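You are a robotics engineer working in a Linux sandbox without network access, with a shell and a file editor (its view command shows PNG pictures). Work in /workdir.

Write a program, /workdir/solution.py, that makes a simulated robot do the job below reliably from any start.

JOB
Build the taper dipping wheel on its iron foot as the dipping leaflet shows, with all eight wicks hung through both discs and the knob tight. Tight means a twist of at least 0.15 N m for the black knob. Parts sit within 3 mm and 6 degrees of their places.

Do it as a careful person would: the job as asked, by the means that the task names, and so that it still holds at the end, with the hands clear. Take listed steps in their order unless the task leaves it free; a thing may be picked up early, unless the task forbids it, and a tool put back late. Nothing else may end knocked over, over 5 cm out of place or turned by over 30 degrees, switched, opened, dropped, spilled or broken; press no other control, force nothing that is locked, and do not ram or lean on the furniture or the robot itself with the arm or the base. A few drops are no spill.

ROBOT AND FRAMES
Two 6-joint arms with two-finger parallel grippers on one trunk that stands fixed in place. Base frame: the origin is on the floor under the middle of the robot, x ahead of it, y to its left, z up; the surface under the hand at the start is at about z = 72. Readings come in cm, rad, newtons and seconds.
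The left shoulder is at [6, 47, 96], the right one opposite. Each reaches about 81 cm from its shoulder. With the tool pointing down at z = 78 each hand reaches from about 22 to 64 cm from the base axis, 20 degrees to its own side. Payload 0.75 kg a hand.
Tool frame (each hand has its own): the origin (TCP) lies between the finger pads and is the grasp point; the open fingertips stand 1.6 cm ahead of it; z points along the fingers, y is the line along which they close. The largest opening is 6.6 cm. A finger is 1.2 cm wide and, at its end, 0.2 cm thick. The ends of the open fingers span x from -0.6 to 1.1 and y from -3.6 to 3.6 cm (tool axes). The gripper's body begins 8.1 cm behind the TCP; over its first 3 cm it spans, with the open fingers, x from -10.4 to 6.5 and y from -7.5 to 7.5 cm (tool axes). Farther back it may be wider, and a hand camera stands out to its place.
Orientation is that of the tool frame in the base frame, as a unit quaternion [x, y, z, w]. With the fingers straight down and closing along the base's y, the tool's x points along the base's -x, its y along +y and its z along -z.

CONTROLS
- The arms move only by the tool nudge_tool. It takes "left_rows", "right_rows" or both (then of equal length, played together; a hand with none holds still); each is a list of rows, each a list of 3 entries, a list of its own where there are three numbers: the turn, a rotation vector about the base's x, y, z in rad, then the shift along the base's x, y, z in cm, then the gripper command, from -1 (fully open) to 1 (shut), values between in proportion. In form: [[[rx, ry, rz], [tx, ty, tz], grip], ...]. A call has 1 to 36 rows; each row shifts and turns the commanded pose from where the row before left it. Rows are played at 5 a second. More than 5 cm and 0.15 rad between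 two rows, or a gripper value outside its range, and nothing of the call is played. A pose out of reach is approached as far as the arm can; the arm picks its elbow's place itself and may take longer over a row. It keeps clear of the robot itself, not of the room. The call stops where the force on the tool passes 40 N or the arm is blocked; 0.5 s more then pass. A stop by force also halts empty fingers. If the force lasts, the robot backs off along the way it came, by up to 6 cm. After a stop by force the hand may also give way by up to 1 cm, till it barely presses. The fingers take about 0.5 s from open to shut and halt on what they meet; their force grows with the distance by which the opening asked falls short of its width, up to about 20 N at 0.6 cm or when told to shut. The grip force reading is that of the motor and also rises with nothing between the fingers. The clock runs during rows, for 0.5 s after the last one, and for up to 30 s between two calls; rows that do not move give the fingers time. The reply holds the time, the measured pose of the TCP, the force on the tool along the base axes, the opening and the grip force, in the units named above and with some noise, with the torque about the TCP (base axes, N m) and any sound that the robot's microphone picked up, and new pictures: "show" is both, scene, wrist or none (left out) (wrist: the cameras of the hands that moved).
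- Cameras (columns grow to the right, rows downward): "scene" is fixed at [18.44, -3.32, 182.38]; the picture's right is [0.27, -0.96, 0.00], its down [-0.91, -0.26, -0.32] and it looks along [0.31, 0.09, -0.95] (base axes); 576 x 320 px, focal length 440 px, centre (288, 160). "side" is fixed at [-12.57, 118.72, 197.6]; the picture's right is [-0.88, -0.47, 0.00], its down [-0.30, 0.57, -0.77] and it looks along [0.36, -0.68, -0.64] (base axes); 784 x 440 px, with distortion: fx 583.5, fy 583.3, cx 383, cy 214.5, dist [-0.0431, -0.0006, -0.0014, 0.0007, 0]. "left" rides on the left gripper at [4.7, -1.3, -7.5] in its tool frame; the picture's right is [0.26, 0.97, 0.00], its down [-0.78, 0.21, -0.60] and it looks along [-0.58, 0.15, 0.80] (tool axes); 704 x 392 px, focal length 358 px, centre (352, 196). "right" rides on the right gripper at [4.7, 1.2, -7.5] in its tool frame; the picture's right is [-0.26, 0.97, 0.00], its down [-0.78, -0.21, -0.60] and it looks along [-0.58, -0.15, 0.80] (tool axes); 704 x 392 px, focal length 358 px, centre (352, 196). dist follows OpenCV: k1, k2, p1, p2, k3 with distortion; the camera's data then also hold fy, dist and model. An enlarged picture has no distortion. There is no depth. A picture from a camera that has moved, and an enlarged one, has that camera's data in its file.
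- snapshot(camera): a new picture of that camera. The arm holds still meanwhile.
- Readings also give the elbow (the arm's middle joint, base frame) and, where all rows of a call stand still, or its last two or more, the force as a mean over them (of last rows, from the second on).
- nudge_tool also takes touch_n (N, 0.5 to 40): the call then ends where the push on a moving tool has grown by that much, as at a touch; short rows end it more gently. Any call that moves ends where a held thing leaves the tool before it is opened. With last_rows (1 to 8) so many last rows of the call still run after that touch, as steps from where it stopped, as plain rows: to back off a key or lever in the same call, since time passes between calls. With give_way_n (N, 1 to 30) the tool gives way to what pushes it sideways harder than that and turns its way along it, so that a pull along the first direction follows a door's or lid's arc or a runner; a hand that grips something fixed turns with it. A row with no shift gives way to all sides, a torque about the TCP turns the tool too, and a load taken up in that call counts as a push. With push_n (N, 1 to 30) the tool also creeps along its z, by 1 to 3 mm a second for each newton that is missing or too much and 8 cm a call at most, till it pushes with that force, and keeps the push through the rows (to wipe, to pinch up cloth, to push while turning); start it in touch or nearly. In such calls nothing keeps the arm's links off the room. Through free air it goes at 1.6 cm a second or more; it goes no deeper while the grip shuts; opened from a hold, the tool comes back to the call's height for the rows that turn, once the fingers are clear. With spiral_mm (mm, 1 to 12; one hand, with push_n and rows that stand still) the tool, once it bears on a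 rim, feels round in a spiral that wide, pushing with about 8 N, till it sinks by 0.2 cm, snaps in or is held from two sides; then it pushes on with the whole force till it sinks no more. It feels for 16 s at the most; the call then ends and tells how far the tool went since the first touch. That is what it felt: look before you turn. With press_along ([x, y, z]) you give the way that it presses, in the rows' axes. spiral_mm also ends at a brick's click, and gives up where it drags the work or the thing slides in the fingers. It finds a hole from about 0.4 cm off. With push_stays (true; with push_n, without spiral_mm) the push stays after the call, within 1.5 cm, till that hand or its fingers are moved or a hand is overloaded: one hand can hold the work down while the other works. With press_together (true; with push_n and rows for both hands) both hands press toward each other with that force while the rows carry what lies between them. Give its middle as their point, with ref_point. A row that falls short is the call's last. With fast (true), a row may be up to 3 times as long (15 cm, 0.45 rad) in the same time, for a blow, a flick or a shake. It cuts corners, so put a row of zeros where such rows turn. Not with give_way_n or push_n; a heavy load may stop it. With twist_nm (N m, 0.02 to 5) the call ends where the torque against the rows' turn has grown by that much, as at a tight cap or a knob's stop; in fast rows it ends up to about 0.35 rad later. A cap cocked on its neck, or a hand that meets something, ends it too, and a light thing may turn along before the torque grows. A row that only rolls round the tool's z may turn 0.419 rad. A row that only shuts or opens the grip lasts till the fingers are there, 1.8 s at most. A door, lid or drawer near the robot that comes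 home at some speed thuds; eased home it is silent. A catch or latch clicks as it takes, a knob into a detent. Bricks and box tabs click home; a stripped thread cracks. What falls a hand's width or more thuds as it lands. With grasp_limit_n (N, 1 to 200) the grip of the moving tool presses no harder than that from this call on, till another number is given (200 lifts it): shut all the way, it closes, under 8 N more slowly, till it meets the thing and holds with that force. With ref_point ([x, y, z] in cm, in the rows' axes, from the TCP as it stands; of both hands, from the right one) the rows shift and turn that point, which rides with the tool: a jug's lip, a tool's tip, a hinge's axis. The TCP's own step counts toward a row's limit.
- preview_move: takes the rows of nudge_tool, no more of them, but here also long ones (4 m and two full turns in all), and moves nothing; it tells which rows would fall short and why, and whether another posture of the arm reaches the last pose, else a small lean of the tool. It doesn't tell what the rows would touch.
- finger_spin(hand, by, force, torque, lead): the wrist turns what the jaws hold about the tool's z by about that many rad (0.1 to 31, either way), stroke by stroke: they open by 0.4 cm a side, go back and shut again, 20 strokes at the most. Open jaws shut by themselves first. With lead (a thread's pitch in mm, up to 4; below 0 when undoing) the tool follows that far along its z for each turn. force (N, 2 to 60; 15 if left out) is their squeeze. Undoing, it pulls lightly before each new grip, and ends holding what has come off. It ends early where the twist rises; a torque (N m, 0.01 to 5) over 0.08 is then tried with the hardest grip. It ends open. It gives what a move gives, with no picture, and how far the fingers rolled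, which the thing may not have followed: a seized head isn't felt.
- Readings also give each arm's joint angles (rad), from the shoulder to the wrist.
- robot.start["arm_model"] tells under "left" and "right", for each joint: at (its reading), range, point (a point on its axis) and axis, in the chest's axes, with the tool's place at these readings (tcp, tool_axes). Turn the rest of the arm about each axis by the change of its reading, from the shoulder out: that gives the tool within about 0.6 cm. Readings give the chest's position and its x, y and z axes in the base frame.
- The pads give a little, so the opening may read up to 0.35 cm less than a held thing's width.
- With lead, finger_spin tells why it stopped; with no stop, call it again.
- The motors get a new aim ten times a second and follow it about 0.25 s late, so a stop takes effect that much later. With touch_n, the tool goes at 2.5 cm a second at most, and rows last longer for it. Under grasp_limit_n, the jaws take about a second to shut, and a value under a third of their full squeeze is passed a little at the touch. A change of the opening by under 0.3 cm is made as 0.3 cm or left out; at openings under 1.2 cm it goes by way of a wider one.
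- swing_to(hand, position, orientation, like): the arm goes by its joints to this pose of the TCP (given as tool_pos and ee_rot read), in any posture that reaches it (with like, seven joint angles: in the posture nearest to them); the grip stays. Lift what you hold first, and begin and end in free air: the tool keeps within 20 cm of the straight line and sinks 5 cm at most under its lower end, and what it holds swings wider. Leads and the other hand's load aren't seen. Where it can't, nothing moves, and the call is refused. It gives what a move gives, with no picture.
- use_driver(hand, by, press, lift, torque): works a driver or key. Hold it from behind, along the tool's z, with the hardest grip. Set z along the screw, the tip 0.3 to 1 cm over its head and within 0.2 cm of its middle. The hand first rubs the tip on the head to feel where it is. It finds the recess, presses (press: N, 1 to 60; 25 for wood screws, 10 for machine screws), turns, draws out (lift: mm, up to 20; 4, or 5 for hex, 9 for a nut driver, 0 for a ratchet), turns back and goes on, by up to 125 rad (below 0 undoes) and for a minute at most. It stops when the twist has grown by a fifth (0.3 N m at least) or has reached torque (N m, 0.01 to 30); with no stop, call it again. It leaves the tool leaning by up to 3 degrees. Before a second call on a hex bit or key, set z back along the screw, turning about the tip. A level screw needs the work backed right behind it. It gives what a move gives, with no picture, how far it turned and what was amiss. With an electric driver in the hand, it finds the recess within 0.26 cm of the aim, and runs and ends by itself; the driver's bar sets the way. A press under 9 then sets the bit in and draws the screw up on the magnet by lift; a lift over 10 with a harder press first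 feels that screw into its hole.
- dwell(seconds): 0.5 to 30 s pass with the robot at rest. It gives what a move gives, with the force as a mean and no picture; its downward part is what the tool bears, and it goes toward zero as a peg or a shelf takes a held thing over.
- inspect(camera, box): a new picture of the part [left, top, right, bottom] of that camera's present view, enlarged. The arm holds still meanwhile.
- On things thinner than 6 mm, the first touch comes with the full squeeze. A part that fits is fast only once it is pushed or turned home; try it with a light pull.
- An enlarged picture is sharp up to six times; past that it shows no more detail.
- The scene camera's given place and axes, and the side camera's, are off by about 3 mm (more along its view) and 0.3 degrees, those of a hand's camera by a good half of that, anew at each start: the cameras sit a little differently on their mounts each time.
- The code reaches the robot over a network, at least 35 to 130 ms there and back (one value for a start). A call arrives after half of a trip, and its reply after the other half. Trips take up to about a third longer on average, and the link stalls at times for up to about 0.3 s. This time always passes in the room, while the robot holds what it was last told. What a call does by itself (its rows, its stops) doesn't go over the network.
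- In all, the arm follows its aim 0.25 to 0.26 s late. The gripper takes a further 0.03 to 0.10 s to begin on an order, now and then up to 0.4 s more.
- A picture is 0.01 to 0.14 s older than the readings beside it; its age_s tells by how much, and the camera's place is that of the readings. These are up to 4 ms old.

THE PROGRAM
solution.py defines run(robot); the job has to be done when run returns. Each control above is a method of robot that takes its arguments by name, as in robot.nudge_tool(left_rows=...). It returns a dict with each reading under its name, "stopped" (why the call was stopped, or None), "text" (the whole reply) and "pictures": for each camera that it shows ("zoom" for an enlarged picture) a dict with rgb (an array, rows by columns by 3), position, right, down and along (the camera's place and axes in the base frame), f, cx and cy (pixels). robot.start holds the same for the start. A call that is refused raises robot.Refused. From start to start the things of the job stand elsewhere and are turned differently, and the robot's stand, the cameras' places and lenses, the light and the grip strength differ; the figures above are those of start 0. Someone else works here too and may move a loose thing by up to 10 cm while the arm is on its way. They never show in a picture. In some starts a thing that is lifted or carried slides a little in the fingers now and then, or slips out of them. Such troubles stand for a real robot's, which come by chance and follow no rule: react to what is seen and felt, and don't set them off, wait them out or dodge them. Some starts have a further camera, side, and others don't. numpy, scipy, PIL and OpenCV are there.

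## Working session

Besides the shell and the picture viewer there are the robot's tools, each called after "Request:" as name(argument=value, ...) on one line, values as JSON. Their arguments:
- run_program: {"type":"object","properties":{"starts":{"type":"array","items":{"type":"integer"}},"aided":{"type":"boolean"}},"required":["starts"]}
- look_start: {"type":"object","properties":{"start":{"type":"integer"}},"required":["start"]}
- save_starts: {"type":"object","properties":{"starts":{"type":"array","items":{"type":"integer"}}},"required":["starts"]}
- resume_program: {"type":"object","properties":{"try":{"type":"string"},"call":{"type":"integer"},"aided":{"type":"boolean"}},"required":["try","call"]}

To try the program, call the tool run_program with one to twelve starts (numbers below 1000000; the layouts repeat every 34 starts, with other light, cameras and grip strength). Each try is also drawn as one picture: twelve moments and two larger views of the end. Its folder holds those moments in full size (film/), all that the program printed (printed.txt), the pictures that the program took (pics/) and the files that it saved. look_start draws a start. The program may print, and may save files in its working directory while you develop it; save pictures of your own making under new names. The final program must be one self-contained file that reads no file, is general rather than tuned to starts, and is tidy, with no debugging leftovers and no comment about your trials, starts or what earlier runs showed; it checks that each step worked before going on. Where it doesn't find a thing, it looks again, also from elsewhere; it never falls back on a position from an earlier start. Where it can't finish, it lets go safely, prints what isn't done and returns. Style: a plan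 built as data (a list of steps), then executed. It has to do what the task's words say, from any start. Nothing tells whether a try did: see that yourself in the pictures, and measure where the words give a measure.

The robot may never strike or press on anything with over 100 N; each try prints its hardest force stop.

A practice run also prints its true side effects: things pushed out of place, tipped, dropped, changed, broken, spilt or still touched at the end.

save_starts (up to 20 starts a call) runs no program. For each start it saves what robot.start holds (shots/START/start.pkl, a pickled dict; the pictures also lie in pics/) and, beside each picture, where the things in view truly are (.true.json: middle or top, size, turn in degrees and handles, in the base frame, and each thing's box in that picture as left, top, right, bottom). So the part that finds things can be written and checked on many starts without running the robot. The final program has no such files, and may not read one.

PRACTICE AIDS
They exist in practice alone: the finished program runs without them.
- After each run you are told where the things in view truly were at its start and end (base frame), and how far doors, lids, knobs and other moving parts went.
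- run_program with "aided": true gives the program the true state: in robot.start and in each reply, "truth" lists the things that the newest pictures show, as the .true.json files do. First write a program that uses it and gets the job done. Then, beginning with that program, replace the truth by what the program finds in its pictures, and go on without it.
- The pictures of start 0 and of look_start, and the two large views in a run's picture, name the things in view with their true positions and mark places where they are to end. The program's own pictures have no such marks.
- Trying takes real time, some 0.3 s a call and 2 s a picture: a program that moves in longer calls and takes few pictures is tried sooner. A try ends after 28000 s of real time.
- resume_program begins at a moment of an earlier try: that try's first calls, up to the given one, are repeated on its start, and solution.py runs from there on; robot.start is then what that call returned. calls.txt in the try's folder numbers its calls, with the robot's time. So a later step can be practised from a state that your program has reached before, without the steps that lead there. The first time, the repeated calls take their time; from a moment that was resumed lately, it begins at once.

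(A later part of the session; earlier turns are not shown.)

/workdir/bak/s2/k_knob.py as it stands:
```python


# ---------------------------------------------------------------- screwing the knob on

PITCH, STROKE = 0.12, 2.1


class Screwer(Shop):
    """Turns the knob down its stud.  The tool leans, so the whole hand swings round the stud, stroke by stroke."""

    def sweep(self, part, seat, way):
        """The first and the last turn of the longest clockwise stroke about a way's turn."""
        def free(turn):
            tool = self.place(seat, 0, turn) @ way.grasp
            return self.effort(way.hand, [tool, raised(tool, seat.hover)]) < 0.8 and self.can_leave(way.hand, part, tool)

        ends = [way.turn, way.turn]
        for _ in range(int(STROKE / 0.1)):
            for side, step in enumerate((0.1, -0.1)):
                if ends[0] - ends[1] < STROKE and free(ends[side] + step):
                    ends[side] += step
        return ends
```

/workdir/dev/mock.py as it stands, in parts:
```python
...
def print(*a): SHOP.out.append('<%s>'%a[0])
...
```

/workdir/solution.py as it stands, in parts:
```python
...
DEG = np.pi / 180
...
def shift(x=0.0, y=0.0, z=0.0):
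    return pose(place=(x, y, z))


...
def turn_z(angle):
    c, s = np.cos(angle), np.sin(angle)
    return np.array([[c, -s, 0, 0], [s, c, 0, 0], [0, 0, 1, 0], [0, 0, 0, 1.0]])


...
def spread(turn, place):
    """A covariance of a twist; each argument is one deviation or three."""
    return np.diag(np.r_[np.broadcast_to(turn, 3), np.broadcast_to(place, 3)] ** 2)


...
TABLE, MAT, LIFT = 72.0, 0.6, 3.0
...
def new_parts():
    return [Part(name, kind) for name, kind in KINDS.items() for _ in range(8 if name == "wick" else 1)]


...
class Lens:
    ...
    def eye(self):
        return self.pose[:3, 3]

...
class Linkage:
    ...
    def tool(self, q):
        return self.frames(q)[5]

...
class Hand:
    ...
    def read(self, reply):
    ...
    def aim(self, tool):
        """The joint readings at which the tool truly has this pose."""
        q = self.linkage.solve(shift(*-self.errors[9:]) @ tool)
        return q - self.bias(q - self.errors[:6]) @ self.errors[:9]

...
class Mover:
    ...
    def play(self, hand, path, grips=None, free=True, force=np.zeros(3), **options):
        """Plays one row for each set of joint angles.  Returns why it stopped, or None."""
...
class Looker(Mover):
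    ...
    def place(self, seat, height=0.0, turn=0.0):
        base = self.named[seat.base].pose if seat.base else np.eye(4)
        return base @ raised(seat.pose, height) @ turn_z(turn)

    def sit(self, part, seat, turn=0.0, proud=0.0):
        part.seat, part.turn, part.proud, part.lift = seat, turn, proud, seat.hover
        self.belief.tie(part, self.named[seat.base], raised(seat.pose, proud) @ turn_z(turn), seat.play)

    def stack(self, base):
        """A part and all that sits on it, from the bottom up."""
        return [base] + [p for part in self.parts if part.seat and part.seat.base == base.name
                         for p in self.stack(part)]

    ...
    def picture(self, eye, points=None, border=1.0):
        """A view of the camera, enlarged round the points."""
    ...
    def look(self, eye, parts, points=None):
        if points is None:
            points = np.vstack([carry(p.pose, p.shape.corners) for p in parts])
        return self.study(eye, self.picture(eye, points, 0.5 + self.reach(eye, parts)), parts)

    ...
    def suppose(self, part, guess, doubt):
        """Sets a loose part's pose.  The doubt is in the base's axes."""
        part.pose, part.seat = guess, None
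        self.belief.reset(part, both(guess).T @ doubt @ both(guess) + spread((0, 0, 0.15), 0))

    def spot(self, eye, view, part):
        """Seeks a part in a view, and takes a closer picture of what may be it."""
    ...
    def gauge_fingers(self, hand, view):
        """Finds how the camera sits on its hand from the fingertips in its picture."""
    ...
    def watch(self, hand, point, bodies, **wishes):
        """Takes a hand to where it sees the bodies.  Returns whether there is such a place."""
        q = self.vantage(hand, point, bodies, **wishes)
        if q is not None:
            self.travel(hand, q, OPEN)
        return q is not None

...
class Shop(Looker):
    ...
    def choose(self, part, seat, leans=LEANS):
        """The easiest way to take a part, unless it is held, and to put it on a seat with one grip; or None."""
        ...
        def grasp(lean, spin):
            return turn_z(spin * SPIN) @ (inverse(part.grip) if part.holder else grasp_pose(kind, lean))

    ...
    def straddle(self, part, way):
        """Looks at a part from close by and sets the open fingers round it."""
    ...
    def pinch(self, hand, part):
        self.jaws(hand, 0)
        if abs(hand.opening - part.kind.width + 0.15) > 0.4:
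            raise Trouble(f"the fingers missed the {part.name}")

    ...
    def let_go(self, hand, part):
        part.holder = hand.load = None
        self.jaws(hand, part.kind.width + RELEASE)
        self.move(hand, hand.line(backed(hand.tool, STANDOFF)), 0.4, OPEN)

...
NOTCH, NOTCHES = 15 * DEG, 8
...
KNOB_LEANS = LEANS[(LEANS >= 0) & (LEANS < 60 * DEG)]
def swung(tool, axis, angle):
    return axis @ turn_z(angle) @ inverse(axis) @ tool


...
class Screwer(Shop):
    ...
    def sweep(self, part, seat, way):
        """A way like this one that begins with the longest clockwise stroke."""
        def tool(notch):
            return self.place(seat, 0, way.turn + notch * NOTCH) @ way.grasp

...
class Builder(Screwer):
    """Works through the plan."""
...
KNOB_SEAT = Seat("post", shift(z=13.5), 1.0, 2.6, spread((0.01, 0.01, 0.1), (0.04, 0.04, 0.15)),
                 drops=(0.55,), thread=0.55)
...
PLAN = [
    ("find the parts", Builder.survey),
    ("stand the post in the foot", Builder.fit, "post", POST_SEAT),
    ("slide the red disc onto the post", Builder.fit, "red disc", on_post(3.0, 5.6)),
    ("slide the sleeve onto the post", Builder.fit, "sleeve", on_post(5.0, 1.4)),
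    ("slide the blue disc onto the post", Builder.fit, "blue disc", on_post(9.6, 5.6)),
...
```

View /tmp/m21.png

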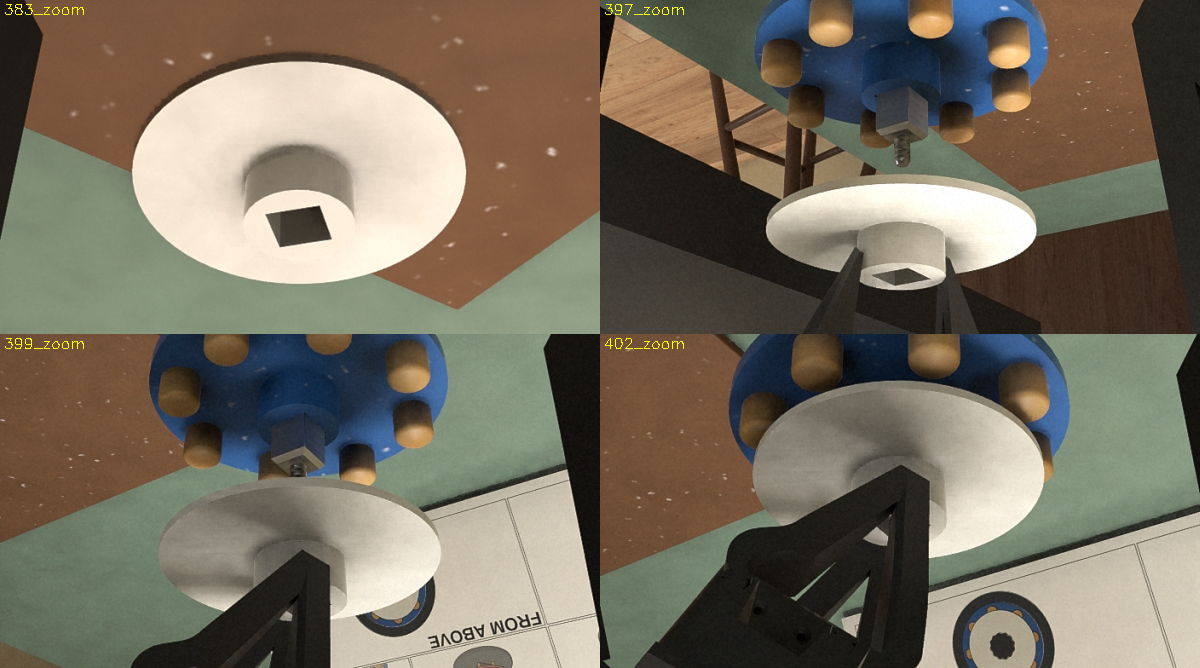

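```bash
cd /workdir && cat src/k_knob.py
```

```text
# ---------------------------------------------------------------- screwing the knob on

NOTCH, NOTCHES = 15 * DEG, 8
LEAST_TWIST, AIMED_TWIST = 0.15, 0.28
MOST_TURNS = 9
KNOB_LEANS = LEANS[(LEANS >= 0) & (LEANS < 60 * DEG)]


def swung(tool, axis, angle):
    return axis @ turn_z(angle) @ inverse(axis) @ tool


def is_tight(torques, tool):
    """Whether the last torques at the wrist, less its friction, show a tight knob."""
    twists = np.r_[np.zeros(5), np.array(torques) - min(np.median(torques), 0.12)] / -tool[2, 2]
    return (twists[-2] > LEAST_TWIST and twists[-1] > AIMED_TWIST) or twists[-5:].min() > 1.3 * LEAST_TWIST


class Screwer(Shop):
    """Turns the knob down its stud.  The tool leans, so the whole hand swings round the stud, stroke by stroke."""

    def sweep(self, part, seat, way):
        """A way like this one that begins with the longest clockwise stroke."""
        def tool(notch):
            return self.place(seat, 0, way.turn + notch * NOTCH) @ way.grasp

        def effort(notch):
            return self.effort(way.hand, [tool(notch), raised(tool(notch), seat.hover), backed(tool(notch), STANDOFF)])

        def free(notch):
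            smooth = np.abs(way.hand.aim(tool(notch + 0.5)) - way.hand.aim(tool(notch - 0.5))).max() < 0.8
            return smooth and effort(notch) < effort(0) + 0.7 and self.can_leave(way.hand, part, tool(notch))

        notches = [0]
        while len(notches) <= NOTCHES:
            notch = min(filter(free, (min(notches) - 1, max(notches) + 1)), key=effort, default=None)
            if notch is None:
                break
            notches.append(notch)
        return replace(way, turn=way.turn + max(notches) * NOTCH, notches=len(notches) - 1)

    def wind(self, seat, way, torques):
        """Swings the shut hand clockwise round the stud, a notch at a time.  Returns whether the knob is tight."""
        hand, start = way.hand, raised(way.hand.tool, -0.2)
        path = [hand.aim(swung(start, self.place(seat), -NOTCH * (k + 1) / 3)) for k in range(3 * way.notches)]
        self.make_room(hand, [hand.q] + path[2::3])
        for first in range(0, len(path), 3):
            stopped = self.play(hand, path[first:first + 3], free=False)
            if stopped:
                raise Trouble(f"the {hand.side} hand was stopped: {stopped}")
            torques.append(hand.roll_torque)
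            if is_tight(torques, hand.tool):
                return True
        return False

    def tighten(self, part, seat):
        """Screws down a knob that is on its stud, and looks whether it has come down all the way."""
        ways = [self.choose(part, seat, [lean]) for lean in KNOB_LEANS]
        ways = [self.sweep(part, seat, way) for way in ways if way]
        way = max(ways, key=lambda way: min(way.notches, 7) - 5 * way.grasp[2, 2], default=None)
        if not way or not way.notches:
            raise Trouble(f"no grip turns the {part.name}")
        way = replace(way, grasp=turn_z(way.turn - part.turn) @ way.grasp, turn=part.turn)
        self.straddle(part, way)
        hand, start, torques = way.hand, self.place(seat, part.proud / 2, part.turn) @ way.grasp, []
        back = [hand.aim(swung(start, self.place(seat), -NOTCH * k / 2)) for k in range(2 * way.notches, -1, -1)]
        while len(torques) * NOTCH < MOST_TURNS * 2 * np.pi:
            self.settle(hand, start, carry(start, PINCH), 0.2, 2)
            self.pinch(hand, part)
            if self.wind(seat, way, torques):
                self.let_go(hand, part)
                self.confirm(part, seat, way)
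                if self.offset(part, seat)[0] < 0.25:
                    return
                break
            self.jaws(hand, part.kind.width + STRADDLE)
            self.move(hand, back, 0.9)
        raise Trouble(f"the {part.name} is not down tight")

    def square_up(self, name, seat):
        """Tightening twists the post and the discs within their play.  This turns them back by the knob."""
        knob, foot, disc = self.named[name], self.named["foot"], self.named["blue disc"]
        for _ in range(3):
            twist = wrap(yaw_of(inverse(foot.pose) @ disc.pose), np.pi / 2) if self.sees(disc) else 0.0
            way = abs(twist) > DEG and self.choose(knob, seat, KNOB_LEANS)
            if not way:
                return
            hand, angles = way.hand, np.clip(-twist, -4 * DEG, 4 * DEG) * np.array([1, 2, 3, 3]) / 3
            self.straddle(knob, way)
            self.pinch(hand, knob)
            self.play(hand, [hand.aim(swung(hand.tool, self.place(seat), angle)) for angle in angles], free=False)
            self.let_go(hand, knob)
```

View /workdir/runs/022_start26/film.png

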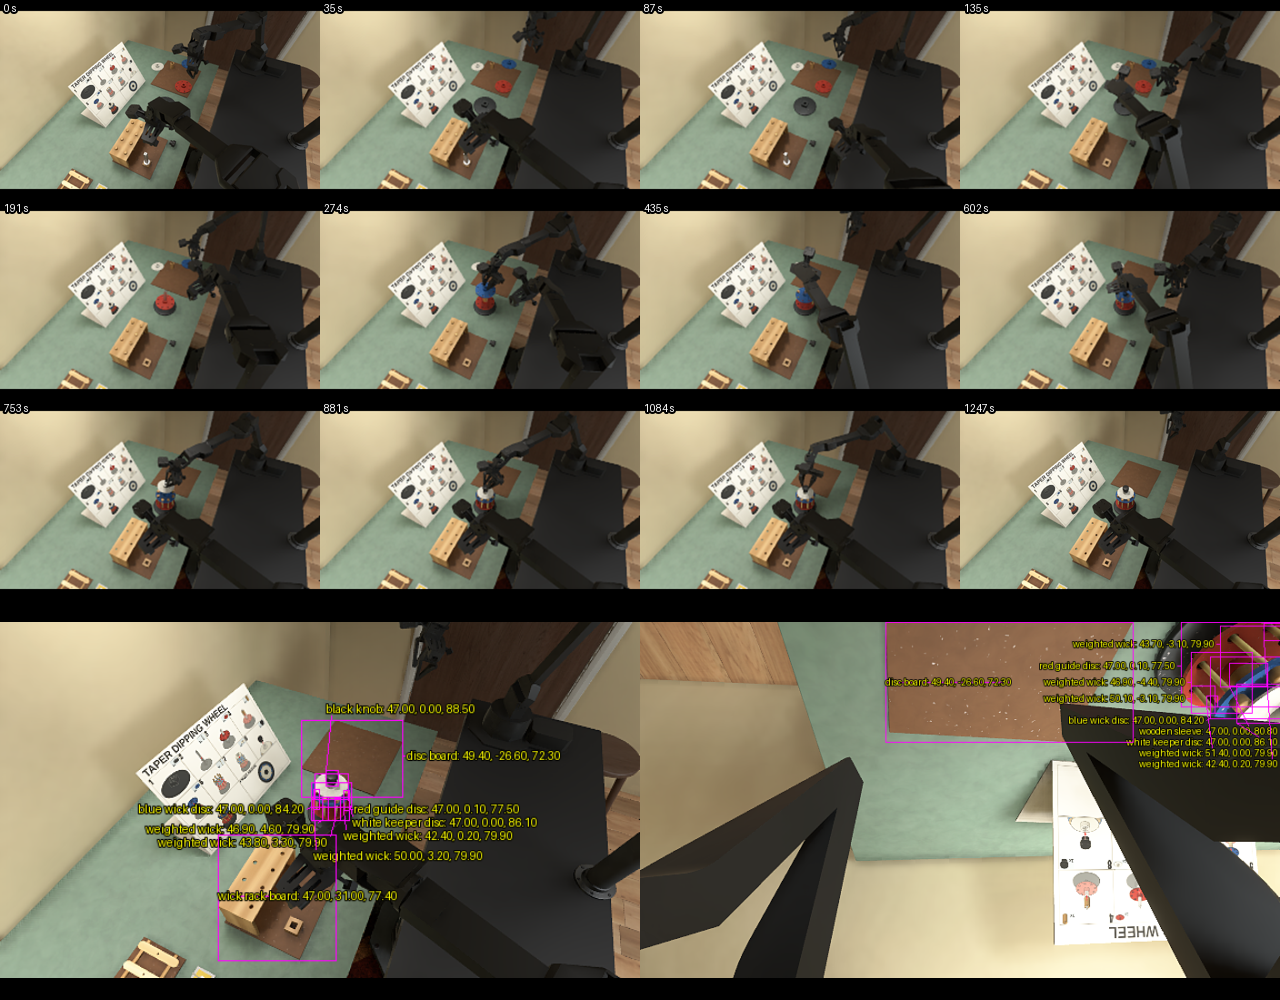

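View /workdir/runs/022_start28/film.png

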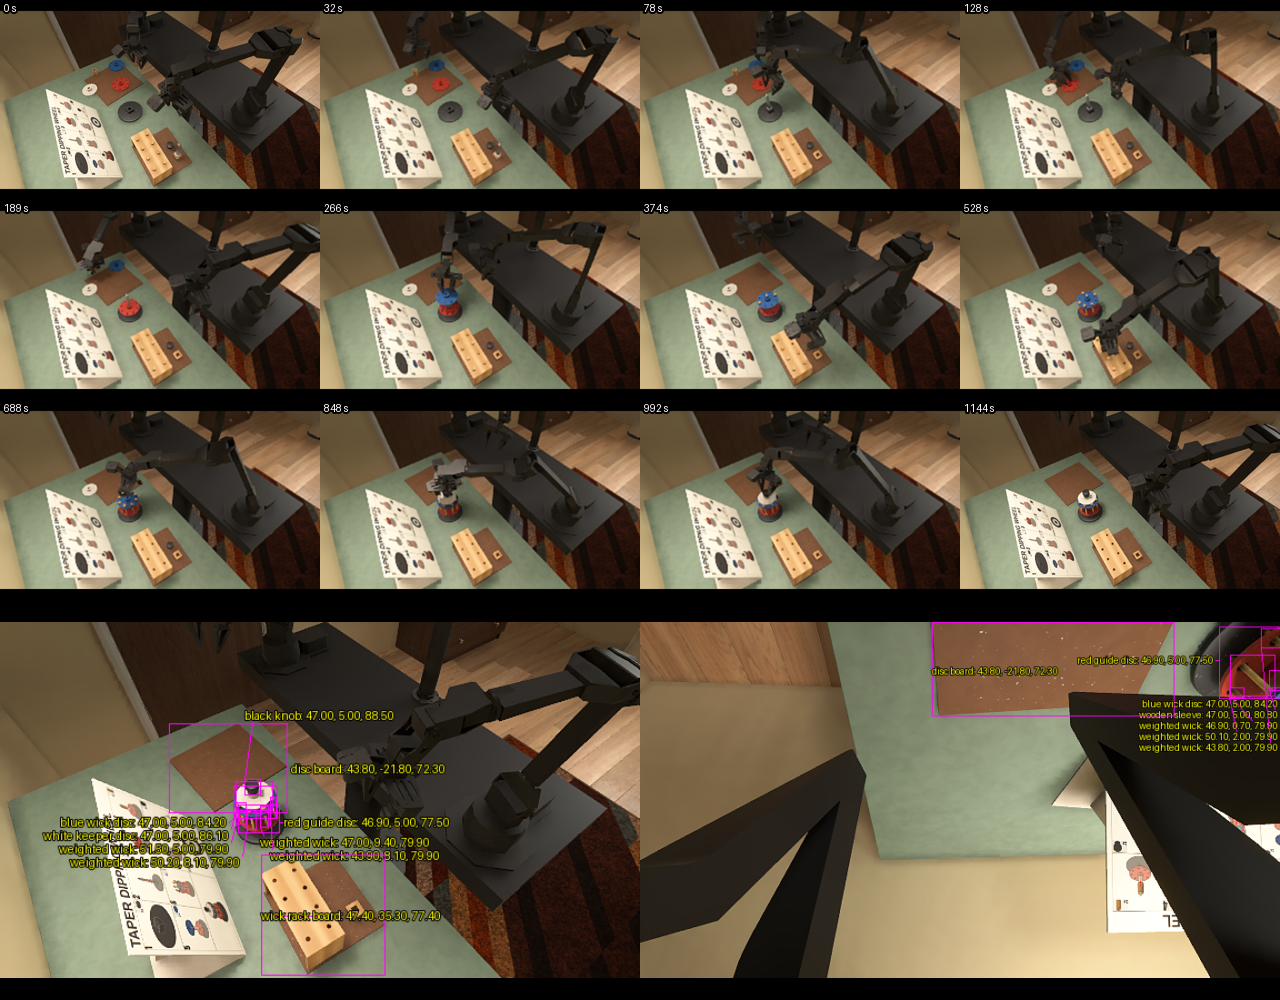

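```bash
cd /workdir && cat src/g_hand.py && sed -n 1,75p src/h_move.py && ls dev && tail -2 runs/022_start20/calls.txt
```

```text
# ---------------------------------------------------------------- driving an arm

JITTER = spread(0.003, 0.07)
STIFFNESS = np.array([200.0, 200.0, 200.0, 30.0, 60.0, 20.0])
FOREARM_SHAPE = Shape(box((-2.6, 2.6), (-3.4, 3.4), (-3, FOREARM + 2)))
UPPER_ARM_SHAPE = Shape(box((-3, 7), (-4, 4), (-3, 33)))


class Drive:
    """Makes rows for joint angles.  It learns each joint's dead band and sag and leads the joint by them."""

    def __init__(self, linkage, q):
        self.linkage = linkage
        self.terms = 1e-3 * np.array([3.0, 1.0, 8.5, 3.5, 3.0, 3.5, 19.0, 22.0, 10.0, 3.0])
        self.cov = np.diag(np.r_[np.zeros(6), 1e-3 * np.array([0.8, 2, 1.5, 1, 1, 1, 3, 4, 3, 2])] ** 2)
        self.restart(q)

    def restart(self, q):
        self.sense = np.zeros(6)
        self.command = self.linkage.tool(q - self.lags(q) @ self.terms)
        self.cov[:6] = self.cov[:, :6] = 0
        self.cov[:6, :6] = spread(0.012, 0.5)

    def lags(self, q):
        """How far each joint rests from its aim, for each of the terms."""
        weight = self.linkage.weight(q)
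        rows = np.c_[np.diag(-self.sense), np.zeros((6, 4))]
        rows[1, 6] = -self.sense[1] * abs(weight[0])
        rows[[1, 2, 4], [7, 8, 9]] = weight
        return rows

    def rows(self, q, path, grips, force=np.zeros(3)):
        rows, self.sense = [], np.zeros(6)
        for goal, grip in zip(path, grips):
            twist = np.zeros(6)
            if np.any(goal != q):
                self.sense = np.clip(self.sense + (goal - q) / 0.0015, -1, 1)
                spring = self.linkage.jacobian(goal, self.command[:3, 3])[3:].T @ force / 100 / STIFFNESS
                aim = self.linkage.tool(goal - self.lags(goal) @ self.terms + spring)
                twist = between(self.command, aim)
                twist /= max(1, np.linalg.norm(twist[:3]) / 0.148, np.linalg.norm(twist[3:]) / 4.9)
                self.command, q = nudged(self.command, twist), goal
            rows.append([twist[:3].tolist(), twist[3:].tolist(), float(grip)])
        return rows

    def learn(self, q, goal):
        """Takes in where a move through free air has ended."""
        if np.abs(q - goal).max() > 0.25:
            return self.restart(q)
        back = np.linalg.pinv(self.linkage.jacobian(goal, self.command[:3, 3]))
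        own = block_diag(self.command[:3, :3], np.eye(3))
        rows = np.c_[back @ own, self.lags(goal)]
        noise = back @ JITTER @ back.T + np.diag((0.001 + 0.012 * (1 - np.abs(self.sense))) ** 2)
        self.cov += np.diag(np.r_[np.full(3, 4e-4), np.full(3, 0.02), np.full(10, 2e-4)] ** 2)
        gain = np.linalg.solve(rows @ self.cov @ rows.T + noise, rows @ self.cov).T
        change = gain @ (q - goal)
        self.cov -= gain @ rows @ self.cov
        self.command = nudged(self.command, own @ change[:6])
        self.terms += change[6:]


class Hand:
    """An arm with its gripper.  Its errors are joint offsets, flex under its weight and a shift of its base."""

    PRIOR = np.diag(np.r_[DEG * np.array([0.8, 0.7, 0.7, 2.5, 2.0, 2.5, 0.4, 0.4, 0.3]), 0.3, 0.2, 0.25] ** 2)

    def __init__(self, side, reply):
        self.side, self.linkage = side, Linkage(side)
        self.errors, self.load, self.grip = np.zeros(12), None, -1.0
        self.read(reply)
        self.drive = Drive(self.linkage, self.q)
        self.eye = Eye(side, reply["pictures"][side], self)

    def read(self, reply):
        self.reading = pose(Rotation.from_quat(reply[self.side + "_ee_rot"]).as_matrix(),
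                            reply[self.side + "_tool_pos"])
        self.q = self.linkage.solve(self.reading)
        roll = reply[self.side + "_joint angles"][4]
        if abs(wrap(self.q[3] - roll)) > np.pi / 2:
            self.q[3:] = wrap(self.q[3] + np.pi), -self.q[4], wrap(self.q[5] + np.pi)
        self.opening = reply[self.side + "_gripper_width"]
        self.force = np.array(reply[self.side + "_wrist_force"])
        self.roll_torque = -self.reading[:3, 2] @ reply[self.side + "_moment"]
        self.correct(np.zeros(12))

    def correct(self, change):
        self.errors += change
        self.tool = self.tool_at(self.q)
        if self.load:
            self.load.follow()

    def bias(self, q):
        return np.c_[np.eye(6), np.eye(6)[:, [1, 2, 4]] * self.linkage.weight(q)]

    def tool_at(self, q):
        return shift(*self.errors[9:]) @ self.linkage.tool(q + self.bias(q) @ self.errors[:9])

    def aim(self, tool):
        """The joint readings at which the tool truly has this pose."""
        q = self.linkage.solve(shift(*-self.errors[9:]) @ tool)
        return q - self.bias(q - self.errors[:6]) @ self.errors[:9]

    def links(self, point):
        return [(self, np.c_[self.linkage.jacobian(self.q, point) @ self.bias(self.q), np.eye(6)[:, 3:]])]

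    def shape(self, opening):
        return hand_shape(self.linkage.sign, round(float(opening), 1))

    def bodies(self, q=None, opening=None):
        """The gripper, the forearm and the upper arm."""
        q = self.q if q is None else q
        frames = self.linkage.frames(q)
        return [Body(self.shape(self.opening if opening is None else opening), self.tool_at(q), 0.2),
                Body(FOREARM_SHAPE, frames[2], 0.5), Body(UPPER_ARM_SHAPE, frames[1], 0.5)]

    def line(self, goal, start=None):
        """Joint angles along the straight way to a pose."""
        start = self.tool if start is None else start
        twist = between(start, goal)
        count = int(max(np.linalg.norm(twist[:3]) / 0.1, np.linalg.norm(twist[3:]) / 1.5)) + 1
        return [self.aim(nudged(start, twist * k / count)) for k in range(1, count + 1)]

    def paced(self, way, pace):
        """One set of joint angles for each row along a way, eased in and out."""
        way = np.array([self.q] + list(way))
        tools = [self.linkage.tool(q) for q in way]
        twists = np.array([between(a, b) for a, b in zip(tools, tools[1:])])
        lengths = np.max([np.linalg.norm(twists[:, :3], axis=1) / 0.125, np.linalg.norm(twists[:, 3:], axis=1) / 3.6,
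                          np.abs(np.diff(way, axis=0)).max(1) / 0.18], axis=0) / pace + 1e-9
        for count in itertools.count(1):
            speeds = np.minimum(np.minimum(np.arange(count) + 1, count - np.arange(count)) / 3, 1)
            if speeds.sum() >= lengths.sum():
                break
        marks = np.cumsum(speeds) * lengths.sum() / speeds.sum()
        return np.array([np.interp(marks, np.r_[0, np.cumsum(lengths)], joint) for joint in way.T]).T


def strain(q):
    """How awkward a posture is: near a straight elbow, a straight wrist or a joint's end."""
    near = np.maximum(1 - np.minimum(q - JOINT_LOW, JOINT_HIGH - q) / [0.3, 0.1, 0.5, 0.8, 0.35, 0.4], 0)
    return near @ near + 0.12 * q[3] ** 2 + 0.03 * q[5] ** 2


# ---------------------------------------------------------------- moving

ROBOT = [Body(Shape(box((-30, 17.3), (-62, 62), (78, 84.2))), np.eye(4))] + [
    Body(Shape(Drum(8.0, 84, 93)), shift(SHOULDER[0], side * SHOULDER[1])) for side in (-1, 1)]
NEXT_PLACE = [Body(Shape(box((30, 100), (53, 110), (TABLE, TABLE + 8))), np.eye(4))]
ARCHES = [(0, 0), (0.08, 0), (0.16, 0), (0.16, 0.2), (0.26, 0.1), (0.3, 0.35), (0.4, 0.2)]
STRIDES = np.array([30, 30, 20, 6, 12, 6])
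ROOM = 1.3


def steps(start, goal, least=1):
    """Postures about 2 cm apart on the straight way in joint space, without the start."""
    return np.linspace(start, goal, int(np.abs(goal - start) @ STRIDES) + least + 1)[1:]


def detour(start, goal, clear):
    """A way of clear postures, found by growing a tree from each end till they meet; None without one."""
    chance, trees = np.random.default_rng(0), ([[start]], [[goal]])
    for k in range(400):
        target = start + chance.random() * (goal - start) + chance.normal(0, [0.2, 0.25, 0.3, 0.35, 0.35, 0.4])
        target, tips = np.clip(target, JOINT_LOW, JOINT_HIGH), {}
        for side in (k % 2, 1 - k % 2):
            branch = min(trees[side], key=lambda nodes: np.abs(nodes[-1] - target) @ STRIDES)
            grown = list(itertools.takewhile(clear, steps(branch[-1], target)))
            if not grown:
                break
            tips[side], target = branch + grown[-1:], grown[-1]
            trees[side].append(tips[side])
        if len(tips) == 2 and np.allclose(tips[0][-1], tips[1][-1]):
            nodes, way = tips[0][1:] + tips[1][-2::-1], [start]
            while nodes:
                far = next((n for n in range(len(nodes) - 1, 0, -1) if all(map(clear, steps(way[-1], nodes[n])))), 0)
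                way, nodes = way + list(steps(way[-1], nodes[far])), nodes[far + 1:]
            return np.array(way[1:])
    return None


class Mover:
    """Moves the hands clear of the things on the bench."""

    def __init__(self, robot, parts):
        self.robot, self.parts, self.belief = robot, parts, Belief()
        self.left, self.right = self.hands = [Hand(side, robot.start) for side in ("left", "right")]
        self.scene = Eye("scene", robot.start["pictures"]["scene"])
        for hand in self.hands:
            self.belief.enrol(hand, Hand.PRIOR)
            self.belief.enrol(hand.eye, spread(0.15 * DEG, 0.18))
        self.belief.enrol(self.scene, spread(0.35 * DEG, (0.35, 0.35, 0.6)))
        for part in parts:
            self.belief.enrol(part, spread(0.1, 1.0))
        self.named = {part.name: part for part in parts}

    def call(self, control, **arguments):
        try:
            reply = getattr(self.robot, control)(**arguments)
        except self.robot.Refused as refusal:
            for hand in self.hands:
                hand.drive.restart(hand.q)
            raise Trouble(f"a call was refused: {refusal}") from refusal
        for hand in self.hands:
            if hand.side + "_tool_pos" in reply:
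                hand.read(reply)
        return reply

    def other(self, hand):
        return self.left if hand is self.right else self.right

    def known(self, *left_out):
        return [part for part in self.parts if part.pose is not None and part not in left_out]

    def play(self, hand, path, grips=None, free=True, force=np.zeros(3), **options):
        """Plays one row for each set of joint angles.  Returns why it stopped, or None."""
        grips = [hand.grip] * len(path) if grips is None else grips
__pycache__
calib.pkl
dims.py
ed.py
fitarm.py
hooks.py
kin.py
lib.py
mock.py
replay.py
sm.sh
x_a.py
x_b.py
x_drop.py
x_find.py
x_k.py
x_k2.py
x_survey.py
609 1170.3 s nudge_tool
610 1173.8 s nudge_tool
```

```bash
cd /workdir && cat src/j_work.py
```

```text
# ---------------------------------------------------------------- picking and placing

SPINS = 24
SPIN = 2 * np.pi / SPINS
LEANS = DEG * np.array([-90, -75, -60, -45, -30, -15, 0, 10, 20, 28, 35, 42, 50, 58, 66, 75, 90])
ALL_LEANS = DEG * np.arange(-150, 151, 5)
STANDOFF, STRADDLE, RELEASE = 6.0, 1.5, 0.9


@dataclass(frozen=True, eq=False)
class Seat:
    """A pose on a base part, or on the table.  What goes there starts to slide in at the height `entry` over it."""
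    base: str
    pose: np.ndarray
    entry: float
    hover: float  # at this height it is well clear of the base
    play: np.ndarray = None  # how loosely it sits
    gap: float = 0.15  # how far off centre it still finds its way in
    drops: tuple = (0.0,)  # the heights at which it may be let go
    thread: float = 0.0  # the height from which it is screwed down


@dataclass
class Way:
    """How a part is taken to its seat: the hand, its pose on the part, the part's turn and its last drop."""
    hand: Hand
    grasp: np.ndarray
    turn: float
    drop: float
    notches: int = 0  # how far it is turned on its thread in one stroke


def grasp_pose(kind, lean):
    """The tool's pose in a part's frame that pinches its axis."""
    depth = ((FINGERTIPS - PINCH) @ [np.sin(lean), 0, np.cos(lean)]).max()
    return shift(z=kind.ledge + depth) @ turn_y(np.pi - lean) @ shift(*-PINCH)


def backed(tool, distance):
    return tool @ shift(z=-distance)


def around(point, reach):
    return point + reach * np.r_[np.eye(3), -np.eye(3)]


def held_doubt(part, doubt=spread(0.04, 0.12)):
    """How far a part may have swung and shifted, given that about the point where it is pinched in the tool's axes."""
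    pinch = carry(inverse(part.grip), PINCH)
    lever = np.block([[np.eye(3), np.zeros((3, 3))], [np.cross(-pinch, np.eye(3)), np.eye(3)]]) @ both(part.grip).T
    return lever @ doubt @ lever.T


class Shop(Looker):
    """Takes parts to their seats."""

    daring = 0.0  # how much of the usual room round the hand may be missing

    def effort(self, hand, tools):
        postures = [hand.aim(tool) for tool in tools]
        return max(map(strain, postures)) if all(map(within_range, postures)) else np.inf

    def can_take(self, hand, part, tool):
        floor, width = min(carry(part.pose, part.shape.skin)[:, 2].min(), TABLE + MAT) - 0.2, part.kind.width
        return all(self.clearance(hand, hand.aim(backed(tool, back)), opening, floor=floor, arms=False) > -self.daring
                   for back, opening in ((0, width + STRADDLE), (2.5, width + STRADDLE), (STANDOFF, OPEN)))

    def open_leans(self, part):
        """Some of all the leans at which a part can be taken where it is."""
        leans = [lean for lean in ALL_LEANS if any(
            self.effort(hand, [tool]) < np.inf and self.can_take(hand, part, tool)
            for tool in (part.pose @ turn_z(spin * SPIN) @ grasp_pose(part.kind, lean) for spin in range(SPINS))
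            for hand in self.hands)]
        return leans[::len(leans) // 12 + 1]

    def can_leave(self, hand, part, tool):
        width = part.kind.width
        checks = [(backed(tool, back), width + RELEASE) for back in (0, 1.5, 3.5)] + [
            (backed(tool, STANDOFF), OPEN), (raised(tool, 1.5), width), (raised(tool, 3), width)]
        return all(self.clearance(hand, hand.aim(at), opening, [part], floor=TABLE - 0.2, arms=False) > -self.daring
                   for at, opening in checks)

    def choose(self, part, seat, leans=LEANS):
        """The easiest way to take a part, unless it is held, and to put it on a seat with one grip; or None."""
        kind, options, quarter = part.kind, [], SPINS // 4
        fit = quarter if kind.square and seat.base else 1

        def grasp(lean, spin):
            return turn_z(spin * SPIN) @ (inverse(part.grip) if part.holder else grasp_pose(kind, lean))

        for hand, lean in [(part.holder, 0.0)] if part.holder else itertools.product(self.hands, leans):
            taking = {0: 0.0} if part.holder else {
                spin: self.effort(hand, [tool, backed(tool, STANDOFF), raised(tool, part.lift)])
                for spin in range(0, SPINS, quarter if kind.flat else 1) for tool in [part.pose @ grasp(lean, spin)]}
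            taking = {spin: cost for spin, cost in taking.items() if cost < np.inf}
            leaving = np.array([self.effort(hand, [self.place(seat, h) @ grasp(lean, heading) for h in (0, seat.hover)])
                                for heading in range(SPINS if taking else 0)])
            if seat.thread:
                leaving = leaving + sum(np.minimum(np.roll(leaving, k), 1.5) for k in range(-4, 5)) / 2
            options += [(cost + 1.5 * leaving[heading] + 0.3 * drop + 0.4 * (lean - 0.6) ** 2,
                         hand, lean, spin, heading, drop)
                        for heading in np.flatnonzero(leaving < np.inf) for spin, cost in taking.items()
                        for drop in seat.drops if (heading - spin) % fit == 0]
        takes = functools.cache(lambda hand, lean, spin: self.can_take(hand, part, part.pose @ grasp(lean, spin)))
        leaves = functools.cache(lambda hand, lean, heading, drop: self.can_leave(
            hand, part, self.place(seat, drop) @ grasp(lean, heading)))
        for _, hand, lean, spin, heading, drop in sorted(options, key=lambda option: option[0]):
            if (part.holder or takes(hand, lean, spin)) and leaves(hand, lean, heading, drop):
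                return Way(hand, grasp(lean, spin), (heading - spin) * SPIN, drop)
        return None

    def straddle(self, part, way):
        """Looks at a part from close by and sets the open fingers round it."""
        hand, root = way.hand, self.root(part)
        self.travel(hand, hand.aim(backed(part.pose @ way.grasp, STANDOFF)), OPEN)
        self.shake(root)
        seen = self.look(hand.eye, self.stack(root), around(carry(part.pose @ way.grasp, PINCH), 3.0))
        if part not in seen and not (part.home and part.seat is part.home and root in seen):
            raise Trouble(f"the {part.name} is not where it was")
        goal = part.pose @ way.grasp
        self.move(hand, hand.line(backed(goal, 1.5)), 0.5, part.kind.width + STRADDLE)
        self.move(hand, hand.line(goal), 0.3)
        self.settle(hand, goal, carry(goal, PINCH), 0.1)

    def pinch(self, hand, part):
        self.jaws(hand, 0)
        if abs(hand.opening - part.kind.width + 0.15) > 0.4:
            raise Trouble(f"the fingers missed the {part.name}")

    def take(self, part, way):
        hand = way.hand
        self.make_room(hand, [hand.aim(raised(part.pose @ way.grasp, height)) for height in (0, part.lift)])
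        self.straddle(part, way)
        self.pinch(hand, part)
        grip = inverse(hand.tool) @ part.pose
        part.grip = shift(y=-carry(grip, carry(way.grasp, PINCH))[1]) @ grip
        part.holder, part.seat, hand.load = hand, None, part
        part.follow()
        self.belief.reset(part, held_doubt(part))
        low = hand.tool
        self.move(hand, hand.line(raised(low, part.lift)), 0.35)
        if part.home and part.kind.square and self.gone(self.named[part.home.base], (hand.eye, self.scene)):
            self.play(hand, hand.paced(hand.line(low), 0.2), free=False, touch_n=15)
            self.let_go(hand, part)
            raise Trouble(f"the {part.name} is jammed in its holder")

    def doubt(self, part, base):
        """The deviation across its axis of a held part's lower end from a base."""
        point = part.pose[:3, 3]
        rows = sum(sign * np.c_[np.cross(point - p.pose[:3, 3], np.eye(3)), np.eye(3)] @ self.belief.rows(p.links())
                   for sign, p in ((1, part), (-1, base)))[:2]
        return np.sqrt(np.linalg.eigvalsh(rows @ self.belief.cov @ rows.T)[-1])

    def track(self, eye, view, part):
        """Follows a held part that has slid or swung in the fingers, if a view fits that clearly better."""
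        plain = self.trial(eye, view, [part], self.reach(eye, [part]))
        if plain.merit > 0.8:
            return
        others, pinch = [b for b in self.blockers(eye) if b is not part], part.holder.tool @ shift(*PINCH)
        swings = [pinch @ turn_y(angle * DEG) @ inverse(pinch) @ part.pose for angle in range(-48, 49, 3)]
        found = [(*best_shift(view, [Body(part.shape, swing)], 3.2, others), swing) for swing in swings]
        before = self.belief.cov.copy()
        self.belief.loosen(part, held_doubt(part, spread((0, 0.3, 0), (1, 0, 1))))
        best = max((self.trial(eye, view, [part], 0.45, shift(*offset) @ swing)
                    for _, offset, swing in sorted(found, key=lambda f: -f[0])[:4]), key=lambda fitting: fitting.merit)
        pinched = part.shape.distance(carry(inverse(nudged(part.pose, best.lesson[2][6:])), pinch[:3, 3])) < 0.3
        if pinched and best.merit > max(part.kind.sure, plain.merit + 0.12):
            self.keep(view, best)
        else:
            self.belief.cov = before

    def glance(self, part, seat):
        """The other hand looks at a held part and its seat.  Returns the parts that it saw."""
        eye, base = self.other(part.holder).eye, self.named[seat.base]
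        points = np.vstack([carry(part.pose, part.shape.corners), around(self.place(seat, seat.entry)[:3, 3], 4.0)])
        view = self.picture(eye, points, 1.5)
        self.track(eye, view, part)
        return self.study(eye, view, [part] + self.stack(self.root(base)))

    def sight(self, part, seat, way):
        """Has the other hand look from several sides till it is sure how a held part lies to its seat."""
        watcher, base, azimuths, good = self.other(way.hand), self.named[seat.base], [], 0
        seated = self.place(seat, 0, way.turn) @ inverse(part.grip)
        below = [body for tool in (seated, backed(seated, STANDOFF)) for body in way.hand.bodies(way.hand.aim(tool))]
        middle = (part.middle + self.place(seat, seat.entry)[:3, 3]) / 2
        self.shake(self.root(base))
        for _ in range(5):
            avoid = azimuths or [np.arctan2(*(middle - watcher.linkage.base)[1::-1])]
            if not self.watch(watcher, middle, [part, base], avoid=avoid, shun=below):
                break
            azimuths.append(watcher.eye.azimuth)
            seen = self.glance(part, seat)
            good += part in seen and len(seen) > 1
            if good > 1 and self.doubt(part, base) < 0.3 * seat.gap:
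                return
        raise Trouble(f"the {part.name} cannot be seen over its seat")

    def offset(self, part, seat):
        """How high a part is over its seat, and how far its axis passes from the seat's mouth."""
        mouth = carry(inverse(part.pose), self.place(seat, seat.entry)[:3, 3])
        return carry(inverse(self.place(seat)), part.pose[:3, 3])[2], np.hypot(*mouth[:2])

    def slide(self, part, seat, way, start, end):
        """Lowers a held part along its seat in short stretches.  Returns whether nothing held it up."""
        hand, heights = way.hand, np.linspace(start, end, int(abs(start - end) / 2.5) + 2)
        tools = [self.place(seat, height, way.turn) @ inverse(part.grip) for height in heights]
        for height, last, goal in zip(heights[1:], tools, tools[1:]):
            path = hand.paced(hand.line(goal, last), 0.15)
            if self.play(hand, list(path) + [path[-1]], free=False) or self.offset(part, seat)[0] > height + 0.5:
                return False
        return True

    def line_up(self, part, seat, way):
        """Holds a part just over the mouth of its seat."""
        self.sight(part, seat, way)
        for height, tolerance in ((seat.hover, 0.5), (seat.entry + 0.35, 0.55 * seat.gap)):
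            aim = self.place(seat, height, way.turn)
            self.settle(way.hand, aim @ inverse(part.grip), aim[:3, 3], tolerance)

    def insert(self, part, seat, way):
        hand, bite = way.hand, max(seat.entry - 1.2, way.drop)
        self.travel(hand, hand.aim(self.place(seat, seat.hover, way.turn) @ inverse(part.grip)))
        for _ in range(4):
            self.line_up(part, seat, way)
            entered = self.slide(part, seat, way, seat.entry + 0.35, bite)
            self.belief.loosen(part, held_doubt(part) / 4)
            self.shake(self.root(self.named[seat.base]))
            if entered and part in self.glance(part, seat):
                height, aside = self.offset(part, seat)
                entered = height < (bite + seat.entry) / 2 and aside < 0.15 + seat.gap
                if entered and (bite == way.drop or self.slide(part, seat, way, bite, way.drop)):
                    return
            self.move(hand, hand.line(raised(hand.tool, seat.hover - self.offset(part, seat)[0])), 0.3)
            self.belief.loosen(part, held_doubt(part))
        raise Trouble(f"the {part.name} does not go in")

    def let_go(self, hand, part):
        part.holder = hand.load = None
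        self.jaws(hand, part.kind.width + RELEASE)
        self.move(hand, hand.line(backed(hand.tool, STANDOFF)), 0.4, OPEN)

    def confirm(self, part, seat, way, proud=0.0):
        """Looks whether a part that was let go sits in its seat."""
        self.sit(part, seat, way.turn, proud)
        self.shake(self.root(part))
        near = around(carry(part.pose @ way.grasp, PINCH), 5.0)
        if part not in self.look(way.hand.eye, self.stack(self.root(part)), near) and not self.sees(part):
            raise Trouble(f"the {part.name} is not in its seat")
```

```bash
cd /workdir && cat > dev/probe.py <<'EOF'


class Again:
    def __init__(self, robot):
        self.robot, self.Refused = robot, robot.Refused
        self.start = dict(robot.dwell(seconds=0.5))
        shots = {c: robot.snapshot(camera=c) for c in ("left", "right", "scene")}
        self.start["pictures"] = {c: r["pictures"][c] for c, r in shots.items()}
        self.truth = [t for r in shots.values() for t in r.get("truth", [])]

    def __getattr__(self, name):
        return getattr(self.robot, name)


def run(robot):
    robot = Again(robot)
    b = Builder(robot, new_parts())
    for hand in b.hands:
        b.gauge_fingers(hand, hand.eye.view(robot.start["pictures"][hand.side]))
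    c = next(t for t in robot.truth if t["name"] in ("black knob", "white keeper disc", "blue wick disc", "red guide disc"))["centre"]
    foot = b.named["foot"]
    b.suppose(foot, shift(c[0], c[1], TABLE), spread((0.002, 0.002, 0.01), 0.05))
    wicks = [p for p in b.parts if p.name == "wick"]
    for words, action, *arguments in PLAN:
        if action is Builder.fit:
            b.sit(wicks.pop() if arguments[0] == "wick" else b.named[arguments[0]], arguments[1])
    view = b.picture(b.scene)
    for name in ("leaflet", "rack"):
        print(name, b.spot(b.scene, view, b.named[name]))
    for _ in range(2):
        for hand in b.hands:
            if b.watch(hand, b.named["blue disc"].middle, [b.named["blue disc"]], distance=36, elevations=(45, 35, 55)):
                print(len(b.look(hand.eye, b.stack(foot))), end=" ")
    part, seat = b.named["knob"], KNOB_SEAT
    ways = [b.choose(part, seat, [lean]) for lean in KNOB_LEANS]
    ways = [b.sweep(part, seat, way) for way in ways if way]
    way = max(ways, key=lambda way: min(way.notches, 7) - 5 * way.grasp[2, 2])
    way = replace(way, grasp=turn_z(way.turn - way.notches * NOTCH - part.turn) @ way.grasp, turn=part.turn)
    b.straddle(part, way)
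    hand = way.hand
    b.pinch(hand, part)
    start, out = hand.tool, []
    for k in range(1, min(way.notches * 6, 36)):
        b.play(hand, [hand.aim(swung(start, b.place(seat), 2.5 * DEG * k))], free=False)
        out.append(-hand.roll_torque / -hand.tool[2, 2])
    print("\nundoing twist per 2.5 deg:", np.round(out, 2).tolist())
    print("peak %.2f, loose %.2f, held %.2f" % (max(out), np.median(out[-8:]), max(out) - np.median(out[-8:])))
    b.let_go(hand, part)
EOF
cat bak/final_022.py dev/probe.py > solution.py && python3 -c "compile(open('solution.py').read(),'s','exec')" && for s in 20 21 22 23 24 25 26 27 28 29; do tail -1 runs/022_start$s/calls.txt; done
```

```text
610 1173.8 s nudge_tool
628 1180.6 s nudge_tool
602 1186.8 s nudge_tool
589 1132.7 s nudge_tool
604 1167.8 s nudge_tool
627 1179.6 s nudge_tool
661 1247.0 s nudge_tool
611 1109.1 s nudge_tool
618 1144.3 s nudge_tool
616 1194.8 s nudge_tool
```

Request:
resume_program(try="022_start20", call=610, aided=true)

```text
start 20: the program ran to its end; ended at 1252 s after 62 calls; force stops 0; side effects: none; picture: runs/023_start20/film.png
truly, at the start (base frame, cm): square post middle [41.0, 41.0, 79.9], turned -90.0 degrees; red guide disc middle [40.3, -12.6, 73.6], turned -91.0 degrees; blue wick disc middle [38.1, -27.1, 73.7], turned -150.0 degrees; wooden sleeve middle [49.7, -33.1, 74.9], turned -64.0 degrees; white keeper disc middle [56.0, -16.2, 73.4], turned -64.0 degrees; weighted wick middle [50.0, 43.5, 79.0], turned 0.0 degrees; weighted wick middle [50.0, 38.5, 79.0], turned 0.0 degrees; weighted wick middle [50.0, 33.5, 79.0], turned 0.0 degrees; weighted wick middle [50.0, 28.5, 79.0], turned 0.0 degrees; weighted wick middle [55.0, 43.5, 79.0], turned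 0.0 degrees; weighted wick middle [55.0, 38.5, 79.0], turned 0.0 degrees; weighted wick middle [55.0, 33.5, 79.0], turned 0.0 degrees; weighted wick middle [55.0, 28.5, 79.0], turned 0.0 degrees; black knob middle [32.4, 30.5, 73.5], turned -83.0 degrees; wick rack board middle [47.0, 36.0, 77.4], turned -90.0 degrees; iron foot middle [47.0, 5.0, 73.7], turned -90.0 degrees
truly, at the end (base frame, cm): square post middle [47.0, 5.0, 80.8], turned -177.0 degrees; red guide disc middle [47.0, 5.0, 77.5], turned -178.0 degrees; blue wick disc middle [47.0, 5.0, 84.2], turned 3.0 degrees; wooden sleeve middle [47.0, 5.0, 80.8], turned 93.0 degrees; white keeper disc middle [47.0, 5.0, 86.1], turned 4.0 degrees; weighted wick middle [46.9, 9.4, 79.9], turned -45.0 degrees; weighted wick middle [47.3, 0.6, 79.9], turned 37.0 degrees; weighted wick middle [51.5, 5.3, 79.9], turned -11.0 degrees; weighted wick middle [42.6, 4.9, 79.9], turned -12.0 degrees; weighted wick middle [43.7, 8.1, 79.9], turned -48.0 degrees; weighted wick middle [50.4, 2.1, 79.9], turned 4.0 degrees; weighted wick middle [50.1, 8.3, 79.9], turned -13.0 degrees; weighted wick middle [44.1, 1.8, 79.9], turned -10.0 degrees; black knob middle [47.0, 5.0, 88.5], turned 138.0 degrees; iron foot middle [47.0, 5.0, 73.7], turned -90.0 degrees; disc board middle [47.0, -19.9, 72.3], turned -91.0 degrees
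leaflet True
rack True
6 7 8 9 
undoing twist per 2.5 deg: [0.1, 0.29, 0.23, 0.23, 0.19, 0.2, 0.19, 0.15, 0.14, 0.11, 0.13, 0.02, 0.07, 0.05, 0.06, 0.03, 0.04, 0.02, 0.02, 0.0, -0.01, 0.0, 0.02, -0.0, -0.0, 0.01, 0.01, -0.0, 0.04, 0.02, 0.02, -0.04, -0.04, -0.01, 0.01]
peak 0.29, loose 0.00, held 0.29
```

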